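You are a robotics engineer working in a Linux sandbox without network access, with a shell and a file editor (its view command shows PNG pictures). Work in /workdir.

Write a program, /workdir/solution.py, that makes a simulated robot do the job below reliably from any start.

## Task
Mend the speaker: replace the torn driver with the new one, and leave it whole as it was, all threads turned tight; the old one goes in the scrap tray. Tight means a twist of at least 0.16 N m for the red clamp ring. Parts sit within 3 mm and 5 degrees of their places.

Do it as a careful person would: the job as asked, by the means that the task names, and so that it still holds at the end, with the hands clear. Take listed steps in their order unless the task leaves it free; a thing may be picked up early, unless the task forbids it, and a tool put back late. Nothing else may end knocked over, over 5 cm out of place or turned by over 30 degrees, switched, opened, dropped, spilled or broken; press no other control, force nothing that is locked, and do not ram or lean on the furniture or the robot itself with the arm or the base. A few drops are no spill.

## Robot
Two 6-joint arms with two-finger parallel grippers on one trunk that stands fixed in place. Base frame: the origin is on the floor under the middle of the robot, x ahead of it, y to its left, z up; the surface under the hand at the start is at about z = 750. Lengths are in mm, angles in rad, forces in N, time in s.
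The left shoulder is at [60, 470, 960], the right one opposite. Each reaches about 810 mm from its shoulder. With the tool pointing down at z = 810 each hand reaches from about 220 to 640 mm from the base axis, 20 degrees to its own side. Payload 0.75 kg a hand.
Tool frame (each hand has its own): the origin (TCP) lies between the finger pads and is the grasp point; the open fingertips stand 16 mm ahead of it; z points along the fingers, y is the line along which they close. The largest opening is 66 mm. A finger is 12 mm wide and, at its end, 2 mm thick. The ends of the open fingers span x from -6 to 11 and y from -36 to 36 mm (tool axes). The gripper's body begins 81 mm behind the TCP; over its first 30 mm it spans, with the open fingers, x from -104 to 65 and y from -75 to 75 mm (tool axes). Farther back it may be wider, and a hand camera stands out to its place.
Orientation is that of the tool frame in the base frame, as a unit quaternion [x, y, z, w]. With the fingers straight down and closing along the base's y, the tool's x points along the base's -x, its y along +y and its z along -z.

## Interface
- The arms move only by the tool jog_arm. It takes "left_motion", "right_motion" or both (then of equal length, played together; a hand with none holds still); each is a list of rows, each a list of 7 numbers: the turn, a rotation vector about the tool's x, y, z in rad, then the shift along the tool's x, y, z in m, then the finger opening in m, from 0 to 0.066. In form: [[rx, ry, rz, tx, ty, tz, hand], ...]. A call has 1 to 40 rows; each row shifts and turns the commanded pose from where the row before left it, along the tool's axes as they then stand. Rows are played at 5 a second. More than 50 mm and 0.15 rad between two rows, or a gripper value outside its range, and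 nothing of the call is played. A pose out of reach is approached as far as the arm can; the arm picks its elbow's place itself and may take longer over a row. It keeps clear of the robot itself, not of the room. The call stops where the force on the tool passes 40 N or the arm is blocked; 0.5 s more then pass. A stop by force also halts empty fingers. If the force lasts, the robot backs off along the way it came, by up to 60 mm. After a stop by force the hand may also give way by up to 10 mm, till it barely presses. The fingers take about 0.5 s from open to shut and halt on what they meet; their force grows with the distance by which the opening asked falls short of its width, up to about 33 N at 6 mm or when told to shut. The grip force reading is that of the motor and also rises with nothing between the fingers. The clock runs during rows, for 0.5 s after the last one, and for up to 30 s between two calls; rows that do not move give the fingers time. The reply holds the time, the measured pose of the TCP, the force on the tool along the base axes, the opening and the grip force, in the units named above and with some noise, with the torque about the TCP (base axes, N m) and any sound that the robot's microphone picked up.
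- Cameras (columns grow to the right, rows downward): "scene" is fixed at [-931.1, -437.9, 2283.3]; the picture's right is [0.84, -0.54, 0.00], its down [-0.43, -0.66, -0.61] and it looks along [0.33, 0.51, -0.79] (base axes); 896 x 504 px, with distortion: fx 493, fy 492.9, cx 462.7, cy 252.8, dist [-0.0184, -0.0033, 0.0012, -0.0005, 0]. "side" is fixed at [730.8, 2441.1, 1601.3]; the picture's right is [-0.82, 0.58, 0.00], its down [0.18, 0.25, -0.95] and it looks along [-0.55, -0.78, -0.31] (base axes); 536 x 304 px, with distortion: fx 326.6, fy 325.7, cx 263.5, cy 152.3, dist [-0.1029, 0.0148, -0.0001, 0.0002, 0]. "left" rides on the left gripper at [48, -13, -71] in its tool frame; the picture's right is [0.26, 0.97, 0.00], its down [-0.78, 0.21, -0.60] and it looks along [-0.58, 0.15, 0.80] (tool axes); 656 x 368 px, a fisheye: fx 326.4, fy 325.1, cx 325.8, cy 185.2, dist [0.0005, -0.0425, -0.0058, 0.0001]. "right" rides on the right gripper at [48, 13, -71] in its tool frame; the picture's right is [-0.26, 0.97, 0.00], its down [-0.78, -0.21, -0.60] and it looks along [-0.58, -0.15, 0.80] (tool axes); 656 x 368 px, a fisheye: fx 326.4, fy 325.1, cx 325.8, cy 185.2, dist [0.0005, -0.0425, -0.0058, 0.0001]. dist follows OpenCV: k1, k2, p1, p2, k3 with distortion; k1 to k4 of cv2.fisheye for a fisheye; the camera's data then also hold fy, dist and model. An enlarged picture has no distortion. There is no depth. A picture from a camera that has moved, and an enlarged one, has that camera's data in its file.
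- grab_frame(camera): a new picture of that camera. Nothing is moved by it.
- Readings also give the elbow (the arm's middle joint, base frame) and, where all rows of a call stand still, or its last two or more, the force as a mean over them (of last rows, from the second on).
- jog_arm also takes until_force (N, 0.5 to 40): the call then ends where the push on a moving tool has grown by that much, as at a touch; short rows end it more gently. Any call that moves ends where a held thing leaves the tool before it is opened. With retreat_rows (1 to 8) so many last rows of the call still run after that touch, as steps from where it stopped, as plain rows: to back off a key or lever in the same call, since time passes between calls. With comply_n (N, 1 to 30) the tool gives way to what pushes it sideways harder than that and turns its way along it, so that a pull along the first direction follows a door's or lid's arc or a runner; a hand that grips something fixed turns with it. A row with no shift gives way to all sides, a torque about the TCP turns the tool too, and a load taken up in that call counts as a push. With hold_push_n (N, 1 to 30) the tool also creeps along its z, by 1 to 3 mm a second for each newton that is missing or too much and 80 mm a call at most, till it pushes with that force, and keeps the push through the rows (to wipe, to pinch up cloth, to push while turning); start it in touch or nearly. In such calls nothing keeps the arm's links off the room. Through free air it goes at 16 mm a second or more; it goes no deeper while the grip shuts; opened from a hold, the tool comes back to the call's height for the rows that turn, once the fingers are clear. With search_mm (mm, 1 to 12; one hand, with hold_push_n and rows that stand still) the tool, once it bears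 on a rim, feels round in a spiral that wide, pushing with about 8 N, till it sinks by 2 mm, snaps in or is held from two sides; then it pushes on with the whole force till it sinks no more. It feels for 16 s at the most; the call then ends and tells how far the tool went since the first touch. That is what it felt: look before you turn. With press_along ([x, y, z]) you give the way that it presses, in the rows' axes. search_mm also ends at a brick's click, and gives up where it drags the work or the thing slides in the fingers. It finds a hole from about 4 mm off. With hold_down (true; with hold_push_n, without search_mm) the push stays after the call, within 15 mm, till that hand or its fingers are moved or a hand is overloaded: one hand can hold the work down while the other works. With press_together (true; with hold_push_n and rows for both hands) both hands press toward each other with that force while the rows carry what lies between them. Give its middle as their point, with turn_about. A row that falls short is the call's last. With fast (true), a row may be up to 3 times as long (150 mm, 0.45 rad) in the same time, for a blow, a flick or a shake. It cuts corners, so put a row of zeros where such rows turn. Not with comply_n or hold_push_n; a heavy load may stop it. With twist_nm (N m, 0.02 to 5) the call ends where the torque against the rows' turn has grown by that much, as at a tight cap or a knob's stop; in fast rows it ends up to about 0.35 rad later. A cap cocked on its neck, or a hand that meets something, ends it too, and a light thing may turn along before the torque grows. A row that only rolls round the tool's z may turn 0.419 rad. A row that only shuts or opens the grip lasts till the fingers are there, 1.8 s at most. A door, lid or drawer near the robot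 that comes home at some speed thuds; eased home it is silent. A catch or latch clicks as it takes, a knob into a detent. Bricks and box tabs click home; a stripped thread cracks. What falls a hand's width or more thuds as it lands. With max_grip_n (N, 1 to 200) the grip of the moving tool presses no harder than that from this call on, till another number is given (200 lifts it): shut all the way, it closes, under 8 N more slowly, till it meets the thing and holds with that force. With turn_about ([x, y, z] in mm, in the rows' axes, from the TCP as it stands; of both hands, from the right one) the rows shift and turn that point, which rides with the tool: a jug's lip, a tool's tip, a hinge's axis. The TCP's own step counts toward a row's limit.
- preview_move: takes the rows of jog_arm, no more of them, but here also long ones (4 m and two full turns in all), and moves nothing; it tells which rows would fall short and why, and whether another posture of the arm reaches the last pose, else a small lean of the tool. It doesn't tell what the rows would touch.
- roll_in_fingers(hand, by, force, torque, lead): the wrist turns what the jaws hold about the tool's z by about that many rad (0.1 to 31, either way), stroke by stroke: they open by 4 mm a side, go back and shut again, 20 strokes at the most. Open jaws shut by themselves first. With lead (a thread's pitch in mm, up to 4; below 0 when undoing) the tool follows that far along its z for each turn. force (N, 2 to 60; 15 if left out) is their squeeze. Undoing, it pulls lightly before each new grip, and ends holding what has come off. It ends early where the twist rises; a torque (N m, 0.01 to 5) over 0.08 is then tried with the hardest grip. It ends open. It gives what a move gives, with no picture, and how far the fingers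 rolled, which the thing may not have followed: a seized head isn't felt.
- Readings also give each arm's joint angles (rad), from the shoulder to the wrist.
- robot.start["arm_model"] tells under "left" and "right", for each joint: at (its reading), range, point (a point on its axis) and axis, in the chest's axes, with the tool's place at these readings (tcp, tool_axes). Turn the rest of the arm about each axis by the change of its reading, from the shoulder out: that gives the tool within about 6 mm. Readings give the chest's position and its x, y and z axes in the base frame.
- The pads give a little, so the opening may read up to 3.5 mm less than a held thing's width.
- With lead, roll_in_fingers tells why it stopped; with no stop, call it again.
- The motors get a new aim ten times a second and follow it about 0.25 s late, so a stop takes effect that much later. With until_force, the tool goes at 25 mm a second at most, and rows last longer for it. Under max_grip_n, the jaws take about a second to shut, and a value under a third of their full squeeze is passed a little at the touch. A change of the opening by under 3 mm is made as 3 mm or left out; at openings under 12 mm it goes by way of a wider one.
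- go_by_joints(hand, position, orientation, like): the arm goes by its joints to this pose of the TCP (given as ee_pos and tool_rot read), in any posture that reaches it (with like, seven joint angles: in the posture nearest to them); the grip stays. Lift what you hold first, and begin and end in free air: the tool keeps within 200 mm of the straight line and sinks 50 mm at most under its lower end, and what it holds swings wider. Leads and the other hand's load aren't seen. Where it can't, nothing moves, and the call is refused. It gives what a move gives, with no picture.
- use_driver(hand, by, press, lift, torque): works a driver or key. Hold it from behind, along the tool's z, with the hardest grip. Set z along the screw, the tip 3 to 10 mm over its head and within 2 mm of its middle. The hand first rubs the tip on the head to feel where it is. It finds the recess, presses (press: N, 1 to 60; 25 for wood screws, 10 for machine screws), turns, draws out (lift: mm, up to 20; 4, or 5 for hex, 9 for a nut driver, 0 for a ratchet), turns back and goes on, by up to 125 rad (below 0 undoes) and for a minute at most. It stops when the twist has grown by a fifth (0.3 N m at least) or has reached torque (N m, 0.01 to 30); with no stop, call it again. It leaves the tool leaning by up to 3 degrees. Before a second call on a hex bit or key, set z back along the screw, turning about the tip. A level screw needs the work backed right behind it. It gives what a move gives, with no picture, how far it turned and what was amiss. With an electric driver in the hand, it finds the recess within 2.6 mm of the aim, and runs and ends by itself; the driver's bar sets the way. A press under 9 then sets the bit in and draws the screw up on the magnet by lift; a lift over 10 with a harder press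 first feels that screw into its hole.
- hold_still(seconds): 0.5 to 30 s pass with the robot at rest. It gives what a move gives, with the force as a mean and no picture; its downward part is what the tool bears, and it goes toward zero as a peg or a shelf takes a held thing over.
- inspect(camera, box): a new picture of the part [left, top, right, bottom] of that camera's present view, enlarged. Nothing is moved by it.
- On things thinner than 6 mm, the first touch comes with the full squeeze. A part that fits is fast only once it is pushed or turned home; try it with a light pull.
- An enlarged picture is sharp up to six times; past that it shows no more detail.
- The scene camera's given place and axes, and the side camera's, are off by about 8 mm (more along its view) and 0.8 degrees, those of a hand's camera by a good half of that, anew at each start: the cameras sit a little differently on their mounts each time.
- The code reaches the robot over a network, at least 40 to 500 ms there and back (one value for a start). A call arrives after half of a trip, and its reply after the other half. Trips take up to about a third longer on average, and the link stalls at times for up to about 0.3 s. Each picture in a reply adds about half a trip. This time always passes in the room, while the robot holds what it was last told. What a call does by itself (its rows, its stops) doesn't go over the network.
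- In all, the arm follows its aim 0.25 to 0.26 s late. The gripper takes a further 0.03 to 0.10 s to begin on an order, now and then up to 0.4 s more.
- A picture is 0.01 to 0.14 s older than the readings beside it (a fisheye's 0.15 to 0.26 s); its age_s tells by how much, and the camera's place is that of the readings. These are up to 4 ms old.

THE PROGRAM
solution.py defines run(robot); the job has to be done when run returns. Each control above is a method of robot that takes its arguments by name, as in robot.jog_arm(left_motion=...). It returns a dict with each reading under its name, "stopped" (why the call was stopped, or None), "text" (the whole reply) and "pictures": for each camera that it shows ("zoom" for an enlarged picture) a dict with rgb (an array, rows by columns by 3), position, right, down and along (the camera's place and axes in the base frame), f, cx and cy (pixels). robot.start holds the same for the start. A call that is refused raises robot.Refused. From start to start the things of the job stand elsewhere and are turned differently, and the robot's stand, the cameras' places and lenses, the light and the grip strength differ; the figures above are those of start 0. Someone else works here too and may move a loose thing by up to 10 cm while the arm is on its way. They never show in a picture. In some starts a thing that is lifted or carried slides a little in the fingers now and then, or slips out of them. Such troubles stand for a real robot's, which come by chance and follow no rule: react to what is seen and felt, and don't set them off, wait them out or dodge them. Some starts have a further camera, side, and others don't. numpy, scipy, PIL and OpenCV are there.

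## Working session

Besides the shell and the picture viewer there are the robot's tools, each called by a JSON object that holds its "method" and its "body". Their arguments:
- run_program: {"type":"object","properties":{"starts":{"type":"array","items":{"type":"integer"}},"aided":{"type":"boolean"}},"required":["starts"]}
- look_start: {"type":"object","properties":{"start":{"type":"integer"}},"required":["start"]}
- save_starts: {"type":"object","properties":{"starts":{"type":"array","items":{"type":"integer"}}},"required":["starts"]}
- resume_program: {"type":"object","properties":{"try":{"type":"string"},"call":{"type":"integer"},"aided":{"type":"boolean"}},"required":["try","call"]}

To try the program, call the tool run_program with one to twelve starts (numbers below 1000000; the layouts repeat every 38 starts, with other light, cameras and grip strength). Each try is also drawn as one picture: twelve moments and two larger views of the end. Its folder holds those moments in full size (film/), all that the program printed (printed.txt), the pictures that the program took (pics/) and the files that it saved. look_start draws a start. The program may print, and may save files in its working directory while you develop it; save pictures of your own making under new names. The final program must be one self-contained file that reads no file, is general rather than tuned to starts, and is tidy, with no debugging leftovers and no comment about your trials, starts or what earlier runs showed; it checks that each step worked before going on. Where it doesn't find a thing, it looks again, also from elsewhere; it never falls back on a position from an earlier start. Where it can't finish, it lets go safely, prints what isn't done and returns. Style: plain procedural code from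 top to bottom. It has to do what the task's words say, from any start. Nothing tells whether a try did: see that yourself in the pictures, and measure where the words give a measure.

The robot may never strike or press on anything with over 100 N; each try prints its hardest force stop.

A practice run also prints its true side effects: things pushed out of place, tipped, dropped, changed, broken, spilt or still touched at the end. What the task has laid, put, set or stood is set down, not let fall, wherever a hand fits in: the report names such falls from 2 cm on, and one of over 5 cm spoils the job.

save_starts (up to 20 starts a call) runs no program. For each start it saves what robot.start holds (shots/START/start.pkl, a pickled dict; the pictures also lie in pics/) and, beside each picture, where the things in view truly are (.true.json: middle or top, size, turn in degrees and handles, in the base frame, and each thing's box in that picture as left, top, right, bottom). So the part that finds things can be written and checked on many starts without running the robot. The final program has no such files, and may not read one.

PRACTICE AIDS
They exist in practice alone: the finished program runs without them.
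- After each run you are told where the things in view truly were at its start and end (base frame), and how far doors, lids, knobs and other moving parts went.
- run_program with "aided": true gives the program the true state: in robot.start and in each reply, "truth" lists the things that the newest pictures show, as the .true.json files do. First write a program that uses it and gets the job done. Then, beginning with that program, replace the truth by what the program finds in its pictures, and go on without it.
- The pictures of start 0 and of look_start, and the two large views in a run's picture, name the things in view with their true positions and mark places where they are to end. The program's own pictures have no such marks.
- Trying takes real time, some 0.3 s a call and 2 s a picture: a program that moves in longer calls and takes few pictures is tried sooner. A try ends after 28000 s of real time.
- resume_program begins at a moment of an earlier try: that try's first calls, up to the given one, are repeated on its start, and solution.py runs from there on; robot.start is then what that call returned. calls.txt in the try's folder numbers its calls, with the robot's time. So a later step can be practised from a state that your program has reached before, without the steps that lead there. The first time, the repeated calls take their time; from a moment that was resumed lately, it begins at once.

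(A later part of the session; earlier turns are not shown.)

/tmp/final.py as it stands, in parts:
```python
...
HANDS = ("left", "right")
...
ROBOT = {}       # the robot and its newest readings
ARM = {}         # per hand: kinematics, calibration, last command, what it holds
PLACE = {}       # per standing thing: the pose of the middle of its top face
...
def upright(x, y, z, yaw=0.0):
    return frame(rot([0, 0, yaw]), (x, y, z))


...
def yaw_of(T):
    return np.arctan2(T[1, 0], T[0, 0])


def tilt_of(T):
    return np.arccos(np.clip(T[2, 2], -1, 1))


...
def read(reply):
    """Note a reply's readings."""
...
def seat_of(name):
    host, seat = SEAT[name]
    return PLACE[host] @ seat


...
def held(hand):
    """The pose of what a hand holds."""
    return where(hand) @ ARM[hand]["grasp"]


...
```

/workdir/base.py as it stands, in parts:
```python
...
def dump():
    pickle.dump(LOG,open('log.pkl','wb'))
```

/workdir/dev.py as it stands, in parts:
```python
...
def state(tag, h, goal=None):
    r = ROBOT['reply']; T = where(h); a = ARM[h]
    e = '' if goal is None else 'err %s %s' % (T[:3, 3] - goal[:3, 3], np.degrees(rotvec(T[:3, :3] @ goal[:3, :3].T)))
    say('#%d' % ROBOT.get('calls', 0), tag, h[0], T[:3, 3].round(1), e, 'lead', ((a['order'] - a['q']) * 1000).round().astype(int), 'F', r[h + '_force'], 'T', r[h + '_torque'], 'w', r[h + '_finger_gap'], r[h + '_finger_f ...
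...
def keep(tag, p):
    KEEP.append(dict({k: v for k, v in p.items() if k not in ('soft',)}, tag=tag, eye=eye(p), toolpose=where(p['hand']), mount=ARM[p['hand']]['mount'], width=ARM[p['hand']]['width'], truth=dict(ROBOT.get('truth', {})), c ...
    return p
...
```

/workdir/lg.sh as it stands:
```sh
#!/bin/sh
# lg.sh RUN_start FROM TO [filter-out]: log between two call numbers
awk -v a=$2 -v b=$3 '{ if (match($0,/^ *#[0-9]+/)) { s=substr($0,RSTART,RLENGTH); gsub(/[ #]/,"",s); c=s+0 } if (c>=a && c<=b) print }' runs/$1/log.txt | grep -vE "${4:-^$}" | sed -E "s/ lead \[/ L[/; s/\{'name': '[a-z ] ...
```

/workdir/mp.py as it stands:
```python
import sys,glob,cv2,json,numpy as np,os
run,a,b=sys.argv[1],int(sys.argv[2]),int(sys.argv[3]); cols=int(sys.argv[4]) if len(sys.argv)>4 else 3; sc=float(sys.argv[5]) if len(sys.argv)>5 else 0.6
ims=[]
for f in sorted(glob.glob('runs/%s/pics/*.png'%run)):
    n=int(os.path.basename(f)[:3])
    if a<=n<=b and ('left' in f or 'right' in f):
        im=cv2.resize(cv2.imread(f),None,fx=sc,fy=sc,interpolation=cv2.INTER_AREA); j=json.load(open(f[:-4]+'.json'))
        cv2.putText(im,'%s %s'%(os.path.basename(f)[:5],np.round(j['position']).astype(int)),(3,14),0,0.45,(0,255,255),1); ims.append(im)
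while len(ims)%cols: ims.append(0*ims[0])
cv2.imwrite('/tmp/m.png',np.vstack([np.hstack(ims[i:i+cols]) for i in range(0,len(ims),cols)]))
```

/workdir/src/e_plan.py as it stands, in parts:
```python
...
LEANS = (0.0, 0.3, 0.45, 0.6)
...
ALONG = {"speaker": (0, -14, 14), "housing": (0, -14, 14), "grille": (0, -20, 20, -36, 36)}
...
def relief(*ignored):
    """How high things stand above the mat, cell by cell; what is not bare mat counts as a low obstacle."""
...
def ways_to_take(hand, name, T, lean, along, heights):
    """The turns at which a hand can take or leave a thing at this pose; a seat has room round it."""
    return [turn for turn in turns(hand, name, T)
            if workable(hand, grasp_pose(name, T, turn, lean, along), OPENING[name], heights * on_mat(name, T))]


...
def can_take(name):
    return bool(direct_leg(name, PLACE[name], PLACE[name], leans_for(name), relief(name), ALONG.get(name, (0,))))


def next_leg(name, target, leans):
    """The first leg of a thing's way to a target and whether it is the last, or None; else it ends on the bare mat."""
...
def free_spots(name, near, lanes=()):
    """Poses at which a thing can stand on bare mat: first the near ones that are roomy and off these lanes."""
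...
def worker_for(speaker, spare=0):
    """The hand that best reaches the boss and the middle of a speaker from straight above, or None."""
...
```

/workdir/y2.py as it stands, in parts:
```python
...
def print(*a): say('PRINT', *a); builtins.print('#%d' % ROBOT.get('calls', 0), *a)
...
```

```bash
cd /workdir && W=190 ./lg.sh 051_start123 228 280 "moved [lr]|settled" | head -70
```

```text
 detect old driver pic 60 0.97 1.00 [338.0 212.2 807.9 y-97] moved [ 0.52 -0.11 -0.67]
 see old driver 0.96 true [340.0, 212.0, 794.0] top [782.0, 806.0] yaw -97.0 tilt 0 | err [-2.03 0.2 ] 0.5
#239 grip 0 l [340. 210.8 818.5] L[ 2 -24 0 3 3 -2] F [2.3, -1.2, 0.0] T [0.01, 0.09, 0.06] w 34.5 33.3
 see_held True [ 1.88 -0.13 11.23] tilt 0.3 [338.5 212.1 807.3 y-97] 'centre': [340.0, 212.0, 794.0], 'yaw': -97.0, 'tilt': 0, 'foot_top_z': [782.0, 806.0]}
#240 t549 >> set_down left [382.0 32.0 781.0 y-108]
#240 t549 >>> carry left [382.0 32.0 781.0 y-108] 0
 see_held True [ 1.79 -0.14 11.43] tilt 0.3 [380.1 31.8 797.9 y-108] 'centre': [381.0, 32.0, 785.0], 'yaw': -108.0, 'tilt': 1, 'foot_top_z': [773.0, 797.0]}
#245 t561 >>> let_go left
#247 grip 54 l [384.6 30. 793.7] L[ 2 -29 3 0 -3 -4] F [-3.1, 4.5, -0.3] T [-0.1, -0.15, 0.01] w 54.3 0.1
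#248 t566 >> next_leg old driver [415.0 -218.1 785.0 y-90] (0.00,0.30,0.45,0.60)
#248 << next_leg = ((right,(2.88,0.30,0),[415.0 -218.1 785.0 y-130]),True)
#248 t566 >> find right tray 0.62
 detect tray pic 63 1.00 0.96 [415.3 -216.2 777.8 y-90] moved [-1.91 0.35 -1.22]
 see tray 1.0 true [418.0, -215.0, 768.0] top [757.0, 779.0] yaw -90.0 tilt 0 | err [-2.69 -1.22] 0.5
#252 t577 >> reach_for right old driver (2.88,0.30,0)
#252 t577 >>> find right old driver 1.00
 detect old driver pic 64 0.97 1.00 [382.1 30.7 782.5 y-108] moved [ 1.43 -0.86 0.46]
 see old driver 0.96 true [385.0, 32.0, 769.0] top [757.0, 781.0] yaw -108.0 tilt 0 | err [-2.88 -1.31] 0.1
 detect old driver pic 65 None 
 see old driver 0.0 true [355.0, -14.0, 769.0] top [757.0, 781.0] yaw -105.0 tilt 0 | err [27.12 44.69] -2.9
PRINT Once more: the old driver is not where it was
#257 t587 > clear_hands
#259 grip 66 r [381.2 27.6 819.1] L[ -1 -25 -13 0 2 2] F [-3.9, -4.9, -1.6] T [0.13, -0.17, 0.01] w 66.0 0.0
#260 t592 >> anchor right
#262 t600 > scrap_old_driver
#262 t600 >> next_leg old driver [415.3 -216.2 783.8 y-90] (0.00,0.30,0.45,0.60)
#262 t600 >> look_for new driver
 detect new driver pic 66 0.88 1.00 [335.6 94.1 781.7 y0] moved [0.34 0.68 0.72]
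 see new driver 0.88 true [337.0, 94.0, 769.0] top [757.0, 781.0] yaw -32.0 tilt 0 | err [-1.38 0.1 ] 32.0
#264 t609 >> look_for tray
 detect tray pic 67 1.00 0.96 [415.2 -216.3 777.7 y-90] moved [ 0.08 -0.16 -0.06]
 see tray 1.0 true [418.0, -215.0, 768.0] top [757.0, 779.0] yaw -90.0 tilt 0 | err [-2.85 -1.31] 0.4
#267 t618 >> look_for grille
 detect grille pic 68 1.00 0.78 [514.6 198.9 783.5 y-88] moved [ 0.08 -0.51 -0.55]
 see grille 1.0 true [516.0, 198.0, 770.0] top [757.0, 783.0] yaw -88.0 tilt 0 | err [-1.36 0.91] 0.2
#270 t626 >> look_for ring
 detect ring pic 69 0.85 1.00 [428.7 247.2 777.8 y109] moved [-0.06 0.7 1.87]
 see ring 0.85 true [431.0, 247.0, 766.0] top [757.0, 776.0] yaw -90.0 tilt 0 | err [-2.3 0.2] 18.9
#272 t629 >> look_for old driver
 detect old driver pic 70 None 
 see old driver 0.0 true [355.0, -14.0, 769.0] top [757.0, 781.0] yaw -105.0 tilt 0 | err [27.12 44.69] -2.9
 detect old driver pic 71 0.81 1.00 [354.3 -14.2 782.7 y-108] moved [ 51.23 -12.69 0.24]
 see old driver 0.80 true [355.0, -14.0, 769.0] top [757.0, 781.0] yaw -105.0 tilt 0 | err [-0.66 -0.18] -2.9
PRINT Once more: no hand can bring the old driver to its place
#276 t639 > clear_hands
#278 grip 66 l [353.2 19.4 866.6] L[ 2 -29 8 -1 -10 -4] F [-6.4, 8.6, -0.6] T [-0.04, -0.03, -0.05] w 66.0 0.1
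#279 t643 >> anchor left
```

```bash
cd /workdir && cat > ld.py <<'EOF'
import pickle,glob,sys,time
exec(''.join(open(f).read() for f in sorted(glob.glob('/workdir/src/[a-f]_*.py'))))
np.set_printoptions(precision=2,suppress=True,linewidth=200)
def load(path):
    A,P,R=pickle.load(open('/workdir/runs/'+path,'rb'))
    for s,v in ((ARM,A),(PLACE,P),(ROBOT,R)): s.clear(); s.update(v)
def br(x):
    if isinstance(x,np.ndarray) and x.shape==(4,4): return '[%.0f %.0f %.0f y%.0f t%.0f]'%(*x[:3,3],np.degrees(yaw_of(x)),np.degrees(tilt_of(x)))
    if isinstance(x,(list,tuple)): return '('+','.join(br(y) for y in x)+')'
    if isinstance(x,float): return '%.2f'%x
    return str(x)
EOF
cat > /tmp/a.py <<'EOF'
exec(open('/workdir/ld.py').read())
load('051_start123/state.pkl')
for n,T in PLACE.items(): print(n,br(T))
print(ROBOT['fallen'], can_take('old driver'), br(next_leg('old driver',seat_of('old driver'),LEANS)))
H=relief('old driver')
for hand in HANDS:
  for lean in LEANS:
    print(hand,lean,br(ways_to_take(hand,'old driver',PLACE['old driver'],lean,0,H)),br(ways_to_take(hand,'old driver',seat_of('old driver'),lean,0,H)))
print(len(list(free_spots('old driver',PLACE['old driver']))))
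cv2.imwrite('/tmp/m.png',cv2.resize(np.uint8(np.clip(H*6,0,255))[::-1,::-1],None,fx=4,fy=4,interpolation=0))
EOF
python /tmp/a.py
```

```text
new driver [335 95 785 y0 t0]
tray [415 -216 778 y-90 t0]
housing [340 190 792 y-97 t0]
grille [515 199 783 y-88 t0]
ring [429 247 777 y109 t0]
old driver [353 -16 783 y-108 t0]
set() True None
left 0.0 (0.85,1.25,0.45,1.65,0.05,2.05,-0.35) ()
left 0.3 (0.85,1.25,0.45,1.65,0.05,2.05,-0.35) ()
left 0.45 (0.85,1.25,0.45,1.65,0.05,2.05,-0.35) ()
left 0.6 (1.25,0.45,1.65,0.05,2.05,-0.35) ()
right 0.0 (2.88,3.28,2.48,3.68,2.08,4.08,1.68) ()
right 0.3 (2.88,3.28,2.48,3.68,2.08,4.08,1.68) ()
right 0.45 (2.88,3.28,2.48,3.68,2.08,4.08,1.68) ()
right 0.6 (3.28,2.48,3.68,2.08,4.08,1.68) ()
306
```

View /tmp/m.png

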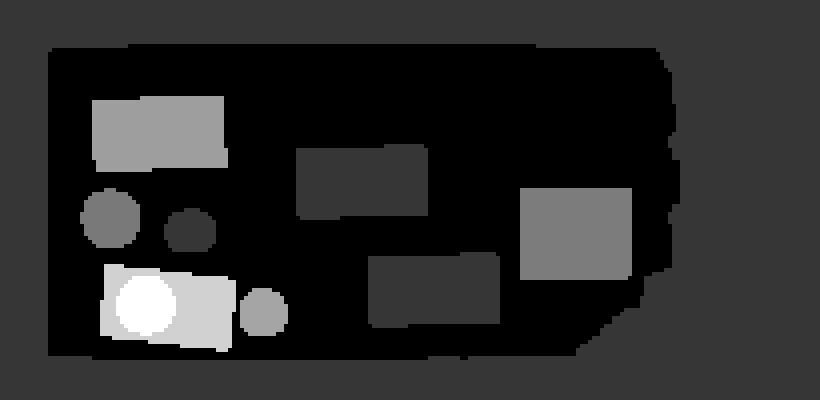

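```bash
cd /workdir && cat > /tmp/a.py <<'EOF'
exec(open('/workdir/ld.py').read())
load('051_start119/state.pkl')
PLACE.pop('speaker')
PLACE['housing']=upright(422,-99,787,np.radians(-73)); PLACE['grille']=upright(519,-30,783,np.radians(-70))
PLACE['ring']=seat_of('ring'); PLACE['new driver']=seat_of('new driver')
for n,T in PLACE.items(): print(n,br(T))
print(worker_for(PLACE['housing']), can_take('grille'), br(next_leg('grille',seat_of('grille'),LEANS[:1])))
H=relief('grille')
for hand in HANDS:
  for lean in LEANS:
    print(hand,lean,[br(ways_to_take(hand,'grille',PLACE['grille'],lean,a,H)) for a in ALONG['grille']],br(ways_to_take(hand,'grille',seat_of('grille'),lean,0,H)))
cv2.imwrite('/tmp/m2.png',cv2.resize(np.uint8(np.clip(H*6,0,255))[::-1,::-1],None,fx=4,fy=4,interpolation=0))
EOF
python /tmp/a.py; ls runs/050_start119/pics | grep png | tr '\n' ' ' | cut -c1-2600 | sed 's/.png//g'
```

```text
tray [466 -264 781 y-90 t0]
old driver [466 -264 789 y-90 t0]
housing [422 -99 787 y-73 t0]
grille [519 -30 783 y-70 t0]
ring [416 -78 808 y-73 t0]
new driver [416 -78 806 y-73 t0]
right True None
left 0.0 ['()', '()', '()', '()', '()'] ()
left 0.3 ['()', '()', '()', '()', '()'] ()
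left 0.45 ['()', '(0)', '()', '(0)', '()'] ()
left 0.6 ['(0)', '(0)', '()', '(0)', '()'] (0)
right 0.0 ['()', '()', '()', '()', '()'] (3.14,0)
right 0.3 ['()', '()', '()', '()', '()'] (3.14,0)
right 0.45 ['()', '()', '()', '()', '()'] (3.14,0)
right 0.6 ['()', '()', '()', '()', '()'] (3.14)
000_left 000_right 000_scene 000_side 006_left 009_left 011_left 015_right 018_right 020_right 023_right 025_right 028_right 030_right 033_right 038_left 040_left 043_left 045_left 048_left 053_right 056_right 068_right 072_right 082_right 084_right 086_right 089_right 091_right 093_right 097_left 100_left 102_left 104_left 107_left 111_right 114_right 122_left 147_left 151_left 161_right 163_right 167_right 177_right 182_right 189_right 199_right 210_right 217_right 218_right 223_right 232_right 234_right 237_right 243_right 247_right 249_right 257_right 258_right 261_left 265_left 273_left 276_left 286_right 288_right 291_right 296_right 300_right 311_right 312_right 314_right 316_right 320_right 330_right 333_right 351_right 365_right 374_right 390_right 402_right 429_right 430_right 432_right 434_right 436_right 443_right 446_right 448_right 455_right 457_right 459_right 467_right 469_right 471_right 478_right 480_right 482_right 490_right 492_right 494_right 501_right 503_right 505_right 513_right 515_right 517_right 524_right 526_right 528_right 536_right 538_right 540_right 
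```

```bash
cd /workdir && ls runs/050_start114/pics | grep png | tail -32 | tr '\n' ' ' | sed 's/.png//g'; echo; ls runs/050_start120/pics | grep png | tail -42 | tr '\n' ' '| sed 's/.png//g'; python mp.py 050_start114 425 490 4 0.5
```

```text
277_left 280_left 290_left 293_left 306_left 317_left 329_left 339_left 360_left 361_left 363_left 366_left 369_left 372_left 376_left 379_left 391_left 403_left 409_left 415_left 421_left 428_left 435_left 439_left 443_left 452_left 455_left 458_left 461_left 467_left 470_left 482_left 
311_right 313_right 315_right 318_right 322_right 325_right 335_right 347_right 356_right 368_right 377_right 391_right 392_right 396_left 399_left 403_left 407_left 416_right 419_right 422_right 426_right 439_right 442_right 453_right 463_right 473_right 477_right 486_right 489_right 492_right 500_right 503_right 506_right 509_right 514_right 517_right 532_right 534_right 537_right 542_right 545_right 554_right 
```

View /tmp/m.png

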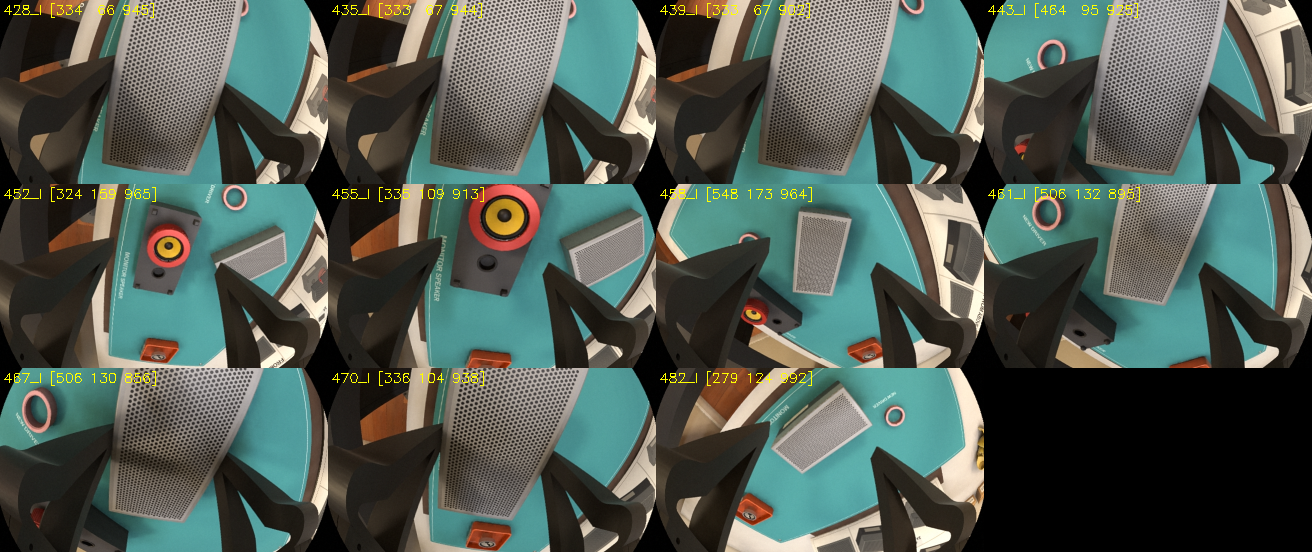

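```bash
cd /workdir && python mp.py 050_start114 361 410 3 0.66; cp /tmp/m.png /tmp/m1.png;  python mp.py 050_start120 416 520 4 0.5
```

```text
(no output)
```

View /tmp/m1.png

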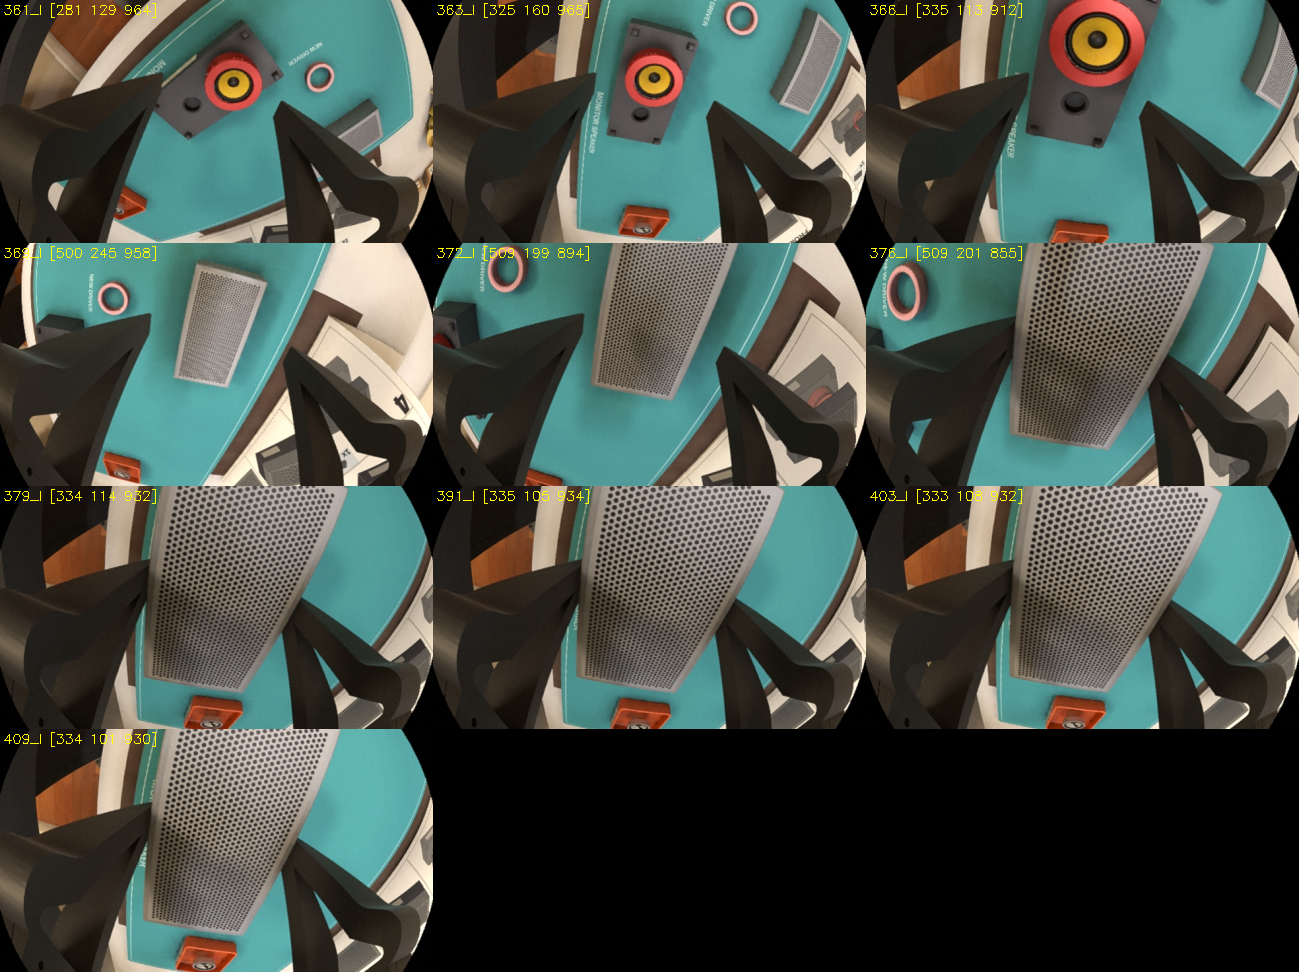

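View /tmp/m.png

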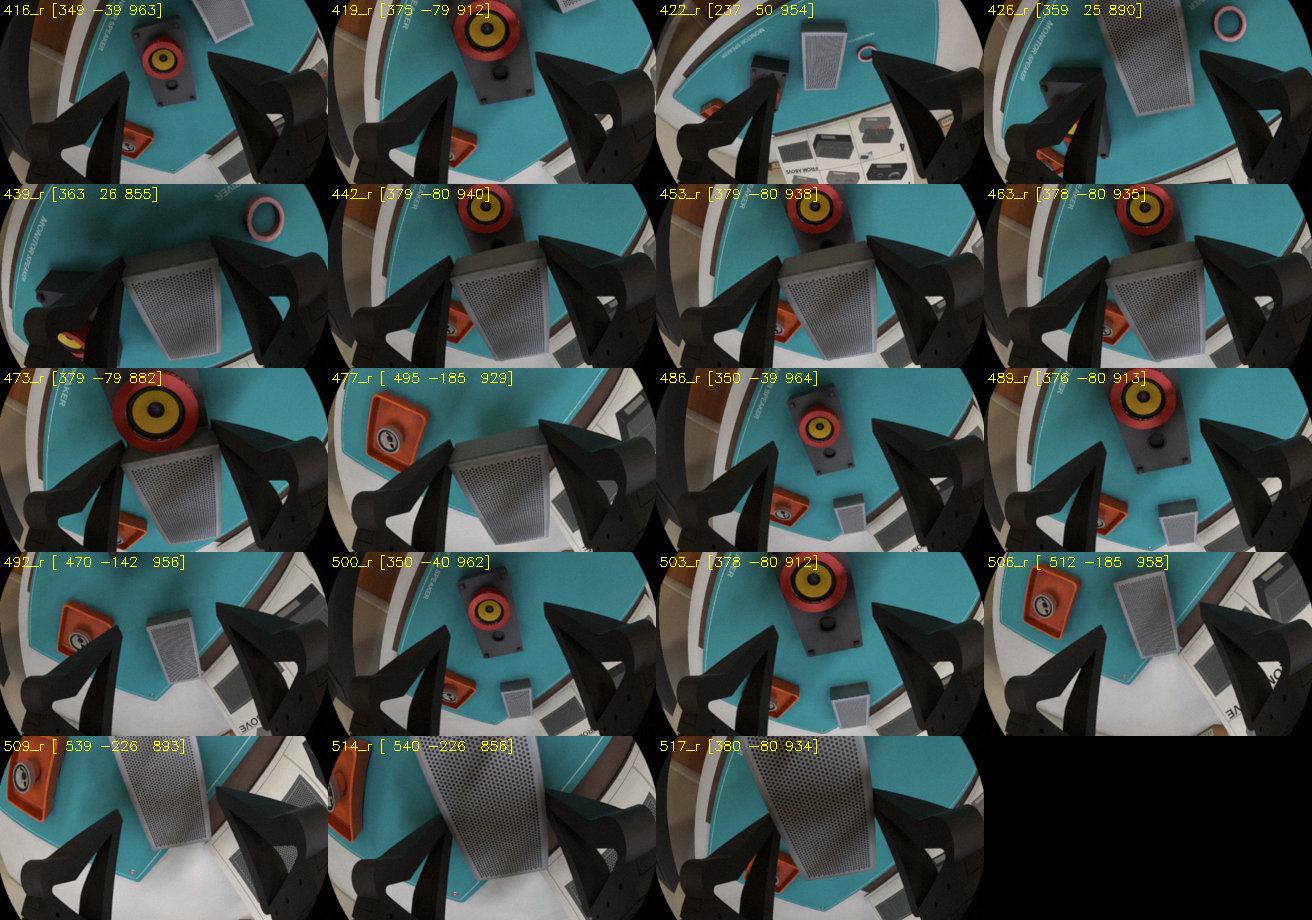

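```bash
cd /workdir && cat > heldset.py <<'EOF'
exec(open('/workdir/ld.py').read())
import re,os
out=[]
for run in sorted(glob.glob('runs/0[345][0-9]_start*')):
    if run[5:8] not in ('039','046','049','051') or not os.path.exists(run+'/keep.pkl'): continue
    K=pickle.load(open(run+'/keep.pkl','rb')); 
    for p in K:
        t=p['truth'].get('grey speaker grille'); h=p['truth'].get('black speaker housing')
        if not (57<p['width']<61) or not t: continue
        c=np.array(t['centre']); 
        if np.linalg.norm(c-p['toolpose'][:3,3])>45 or p['toolpose'][2,2]>-0.78: continue
        name='speaker' if h and np.linalg.norm(np.array(h['centre'])+[0,0,23]-c)<5 else 'grille'
        T=upright(c[0],c[1],c[2]+13,np.radians(t['yaw']))
        out.append(dict(run=run[5:],name=name,T=T,tilt=t['tilt'],p={k:v for k,v in p.items() if k not in('truth','dets')}))
pickle.dump(out,open('tmp/held.pkl','wb')); print(len(out),[ (o['run'],o['p']['call'],o['tilt']) for o in out if o['tilt']>2])
EOF
python heldset.py; cat > /tmp/a.py <<'EOF'
exec(open('/workdir/ld.py').read())
ims=[]
for f in ('050_start114/pics/391_left','050_start123/pics/072_left','050_start120/pics/439_right'):
    im=cv2.imread('runs/%s.png'%f); k=cv2.getStructuringElement(cv2.MORPH_ELLIPSE,(13,13))
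    ims.append(np.hstack([im,cv2.morphologyEx(cv2.GaussianBlur(im,(0,0),0.8),cv2.MORPH_CLOSE,k)]))
cv2.imwrite('/tmp/m.png',np.vstack(ims))
EOF
python /tmp/a.py
```

```text
236 [('039_start40', 393, 3), ('039_start41', 404, 4), ('039_start50', 58, 4), ('039_start50', 61, 4), ('039_start50', 64, 4), ('039_start50', 67, 4), ('039_start50', 70, 4), ('039_start50', 73, 4), ('039_start50', 76, 3), ('039_start50', 79, 4), ('039_start50', 82, 4), ('039_start50', 85, 4), ('039_start50', 88, 3), ('039_start50', 91, 4), ('039_start50', 94, 3), ('039_start50', 97, 4), ('039_start50', 100, 3), ('039_start50', 103, 3), ('039_start50', 106, 3), ('039_start50', 109, 4), ('039_start50', 112, 3), ('039_start50', 115, 3), ('039_start50', 118, 3), ('039_start50', 121, 3), ('039_start50', 124, 3), ('039_start50', 127, 3), ('039_start50', 130, 3), ('039_start50', 133, 3), ('039_start50', 136, 3), ('039_start50', 139, 3), ('039_start50', 142, 3), ('039_start50', 145, 3), ('039_start50', 148, 3), ('039_start50', 151, 3), ('039_start50', 157, 3), ('046_start112', 62, 17), ('046_start112', 65, 18), ('046_start112', 67, 4), ('051_start123', 66, 3)]
```

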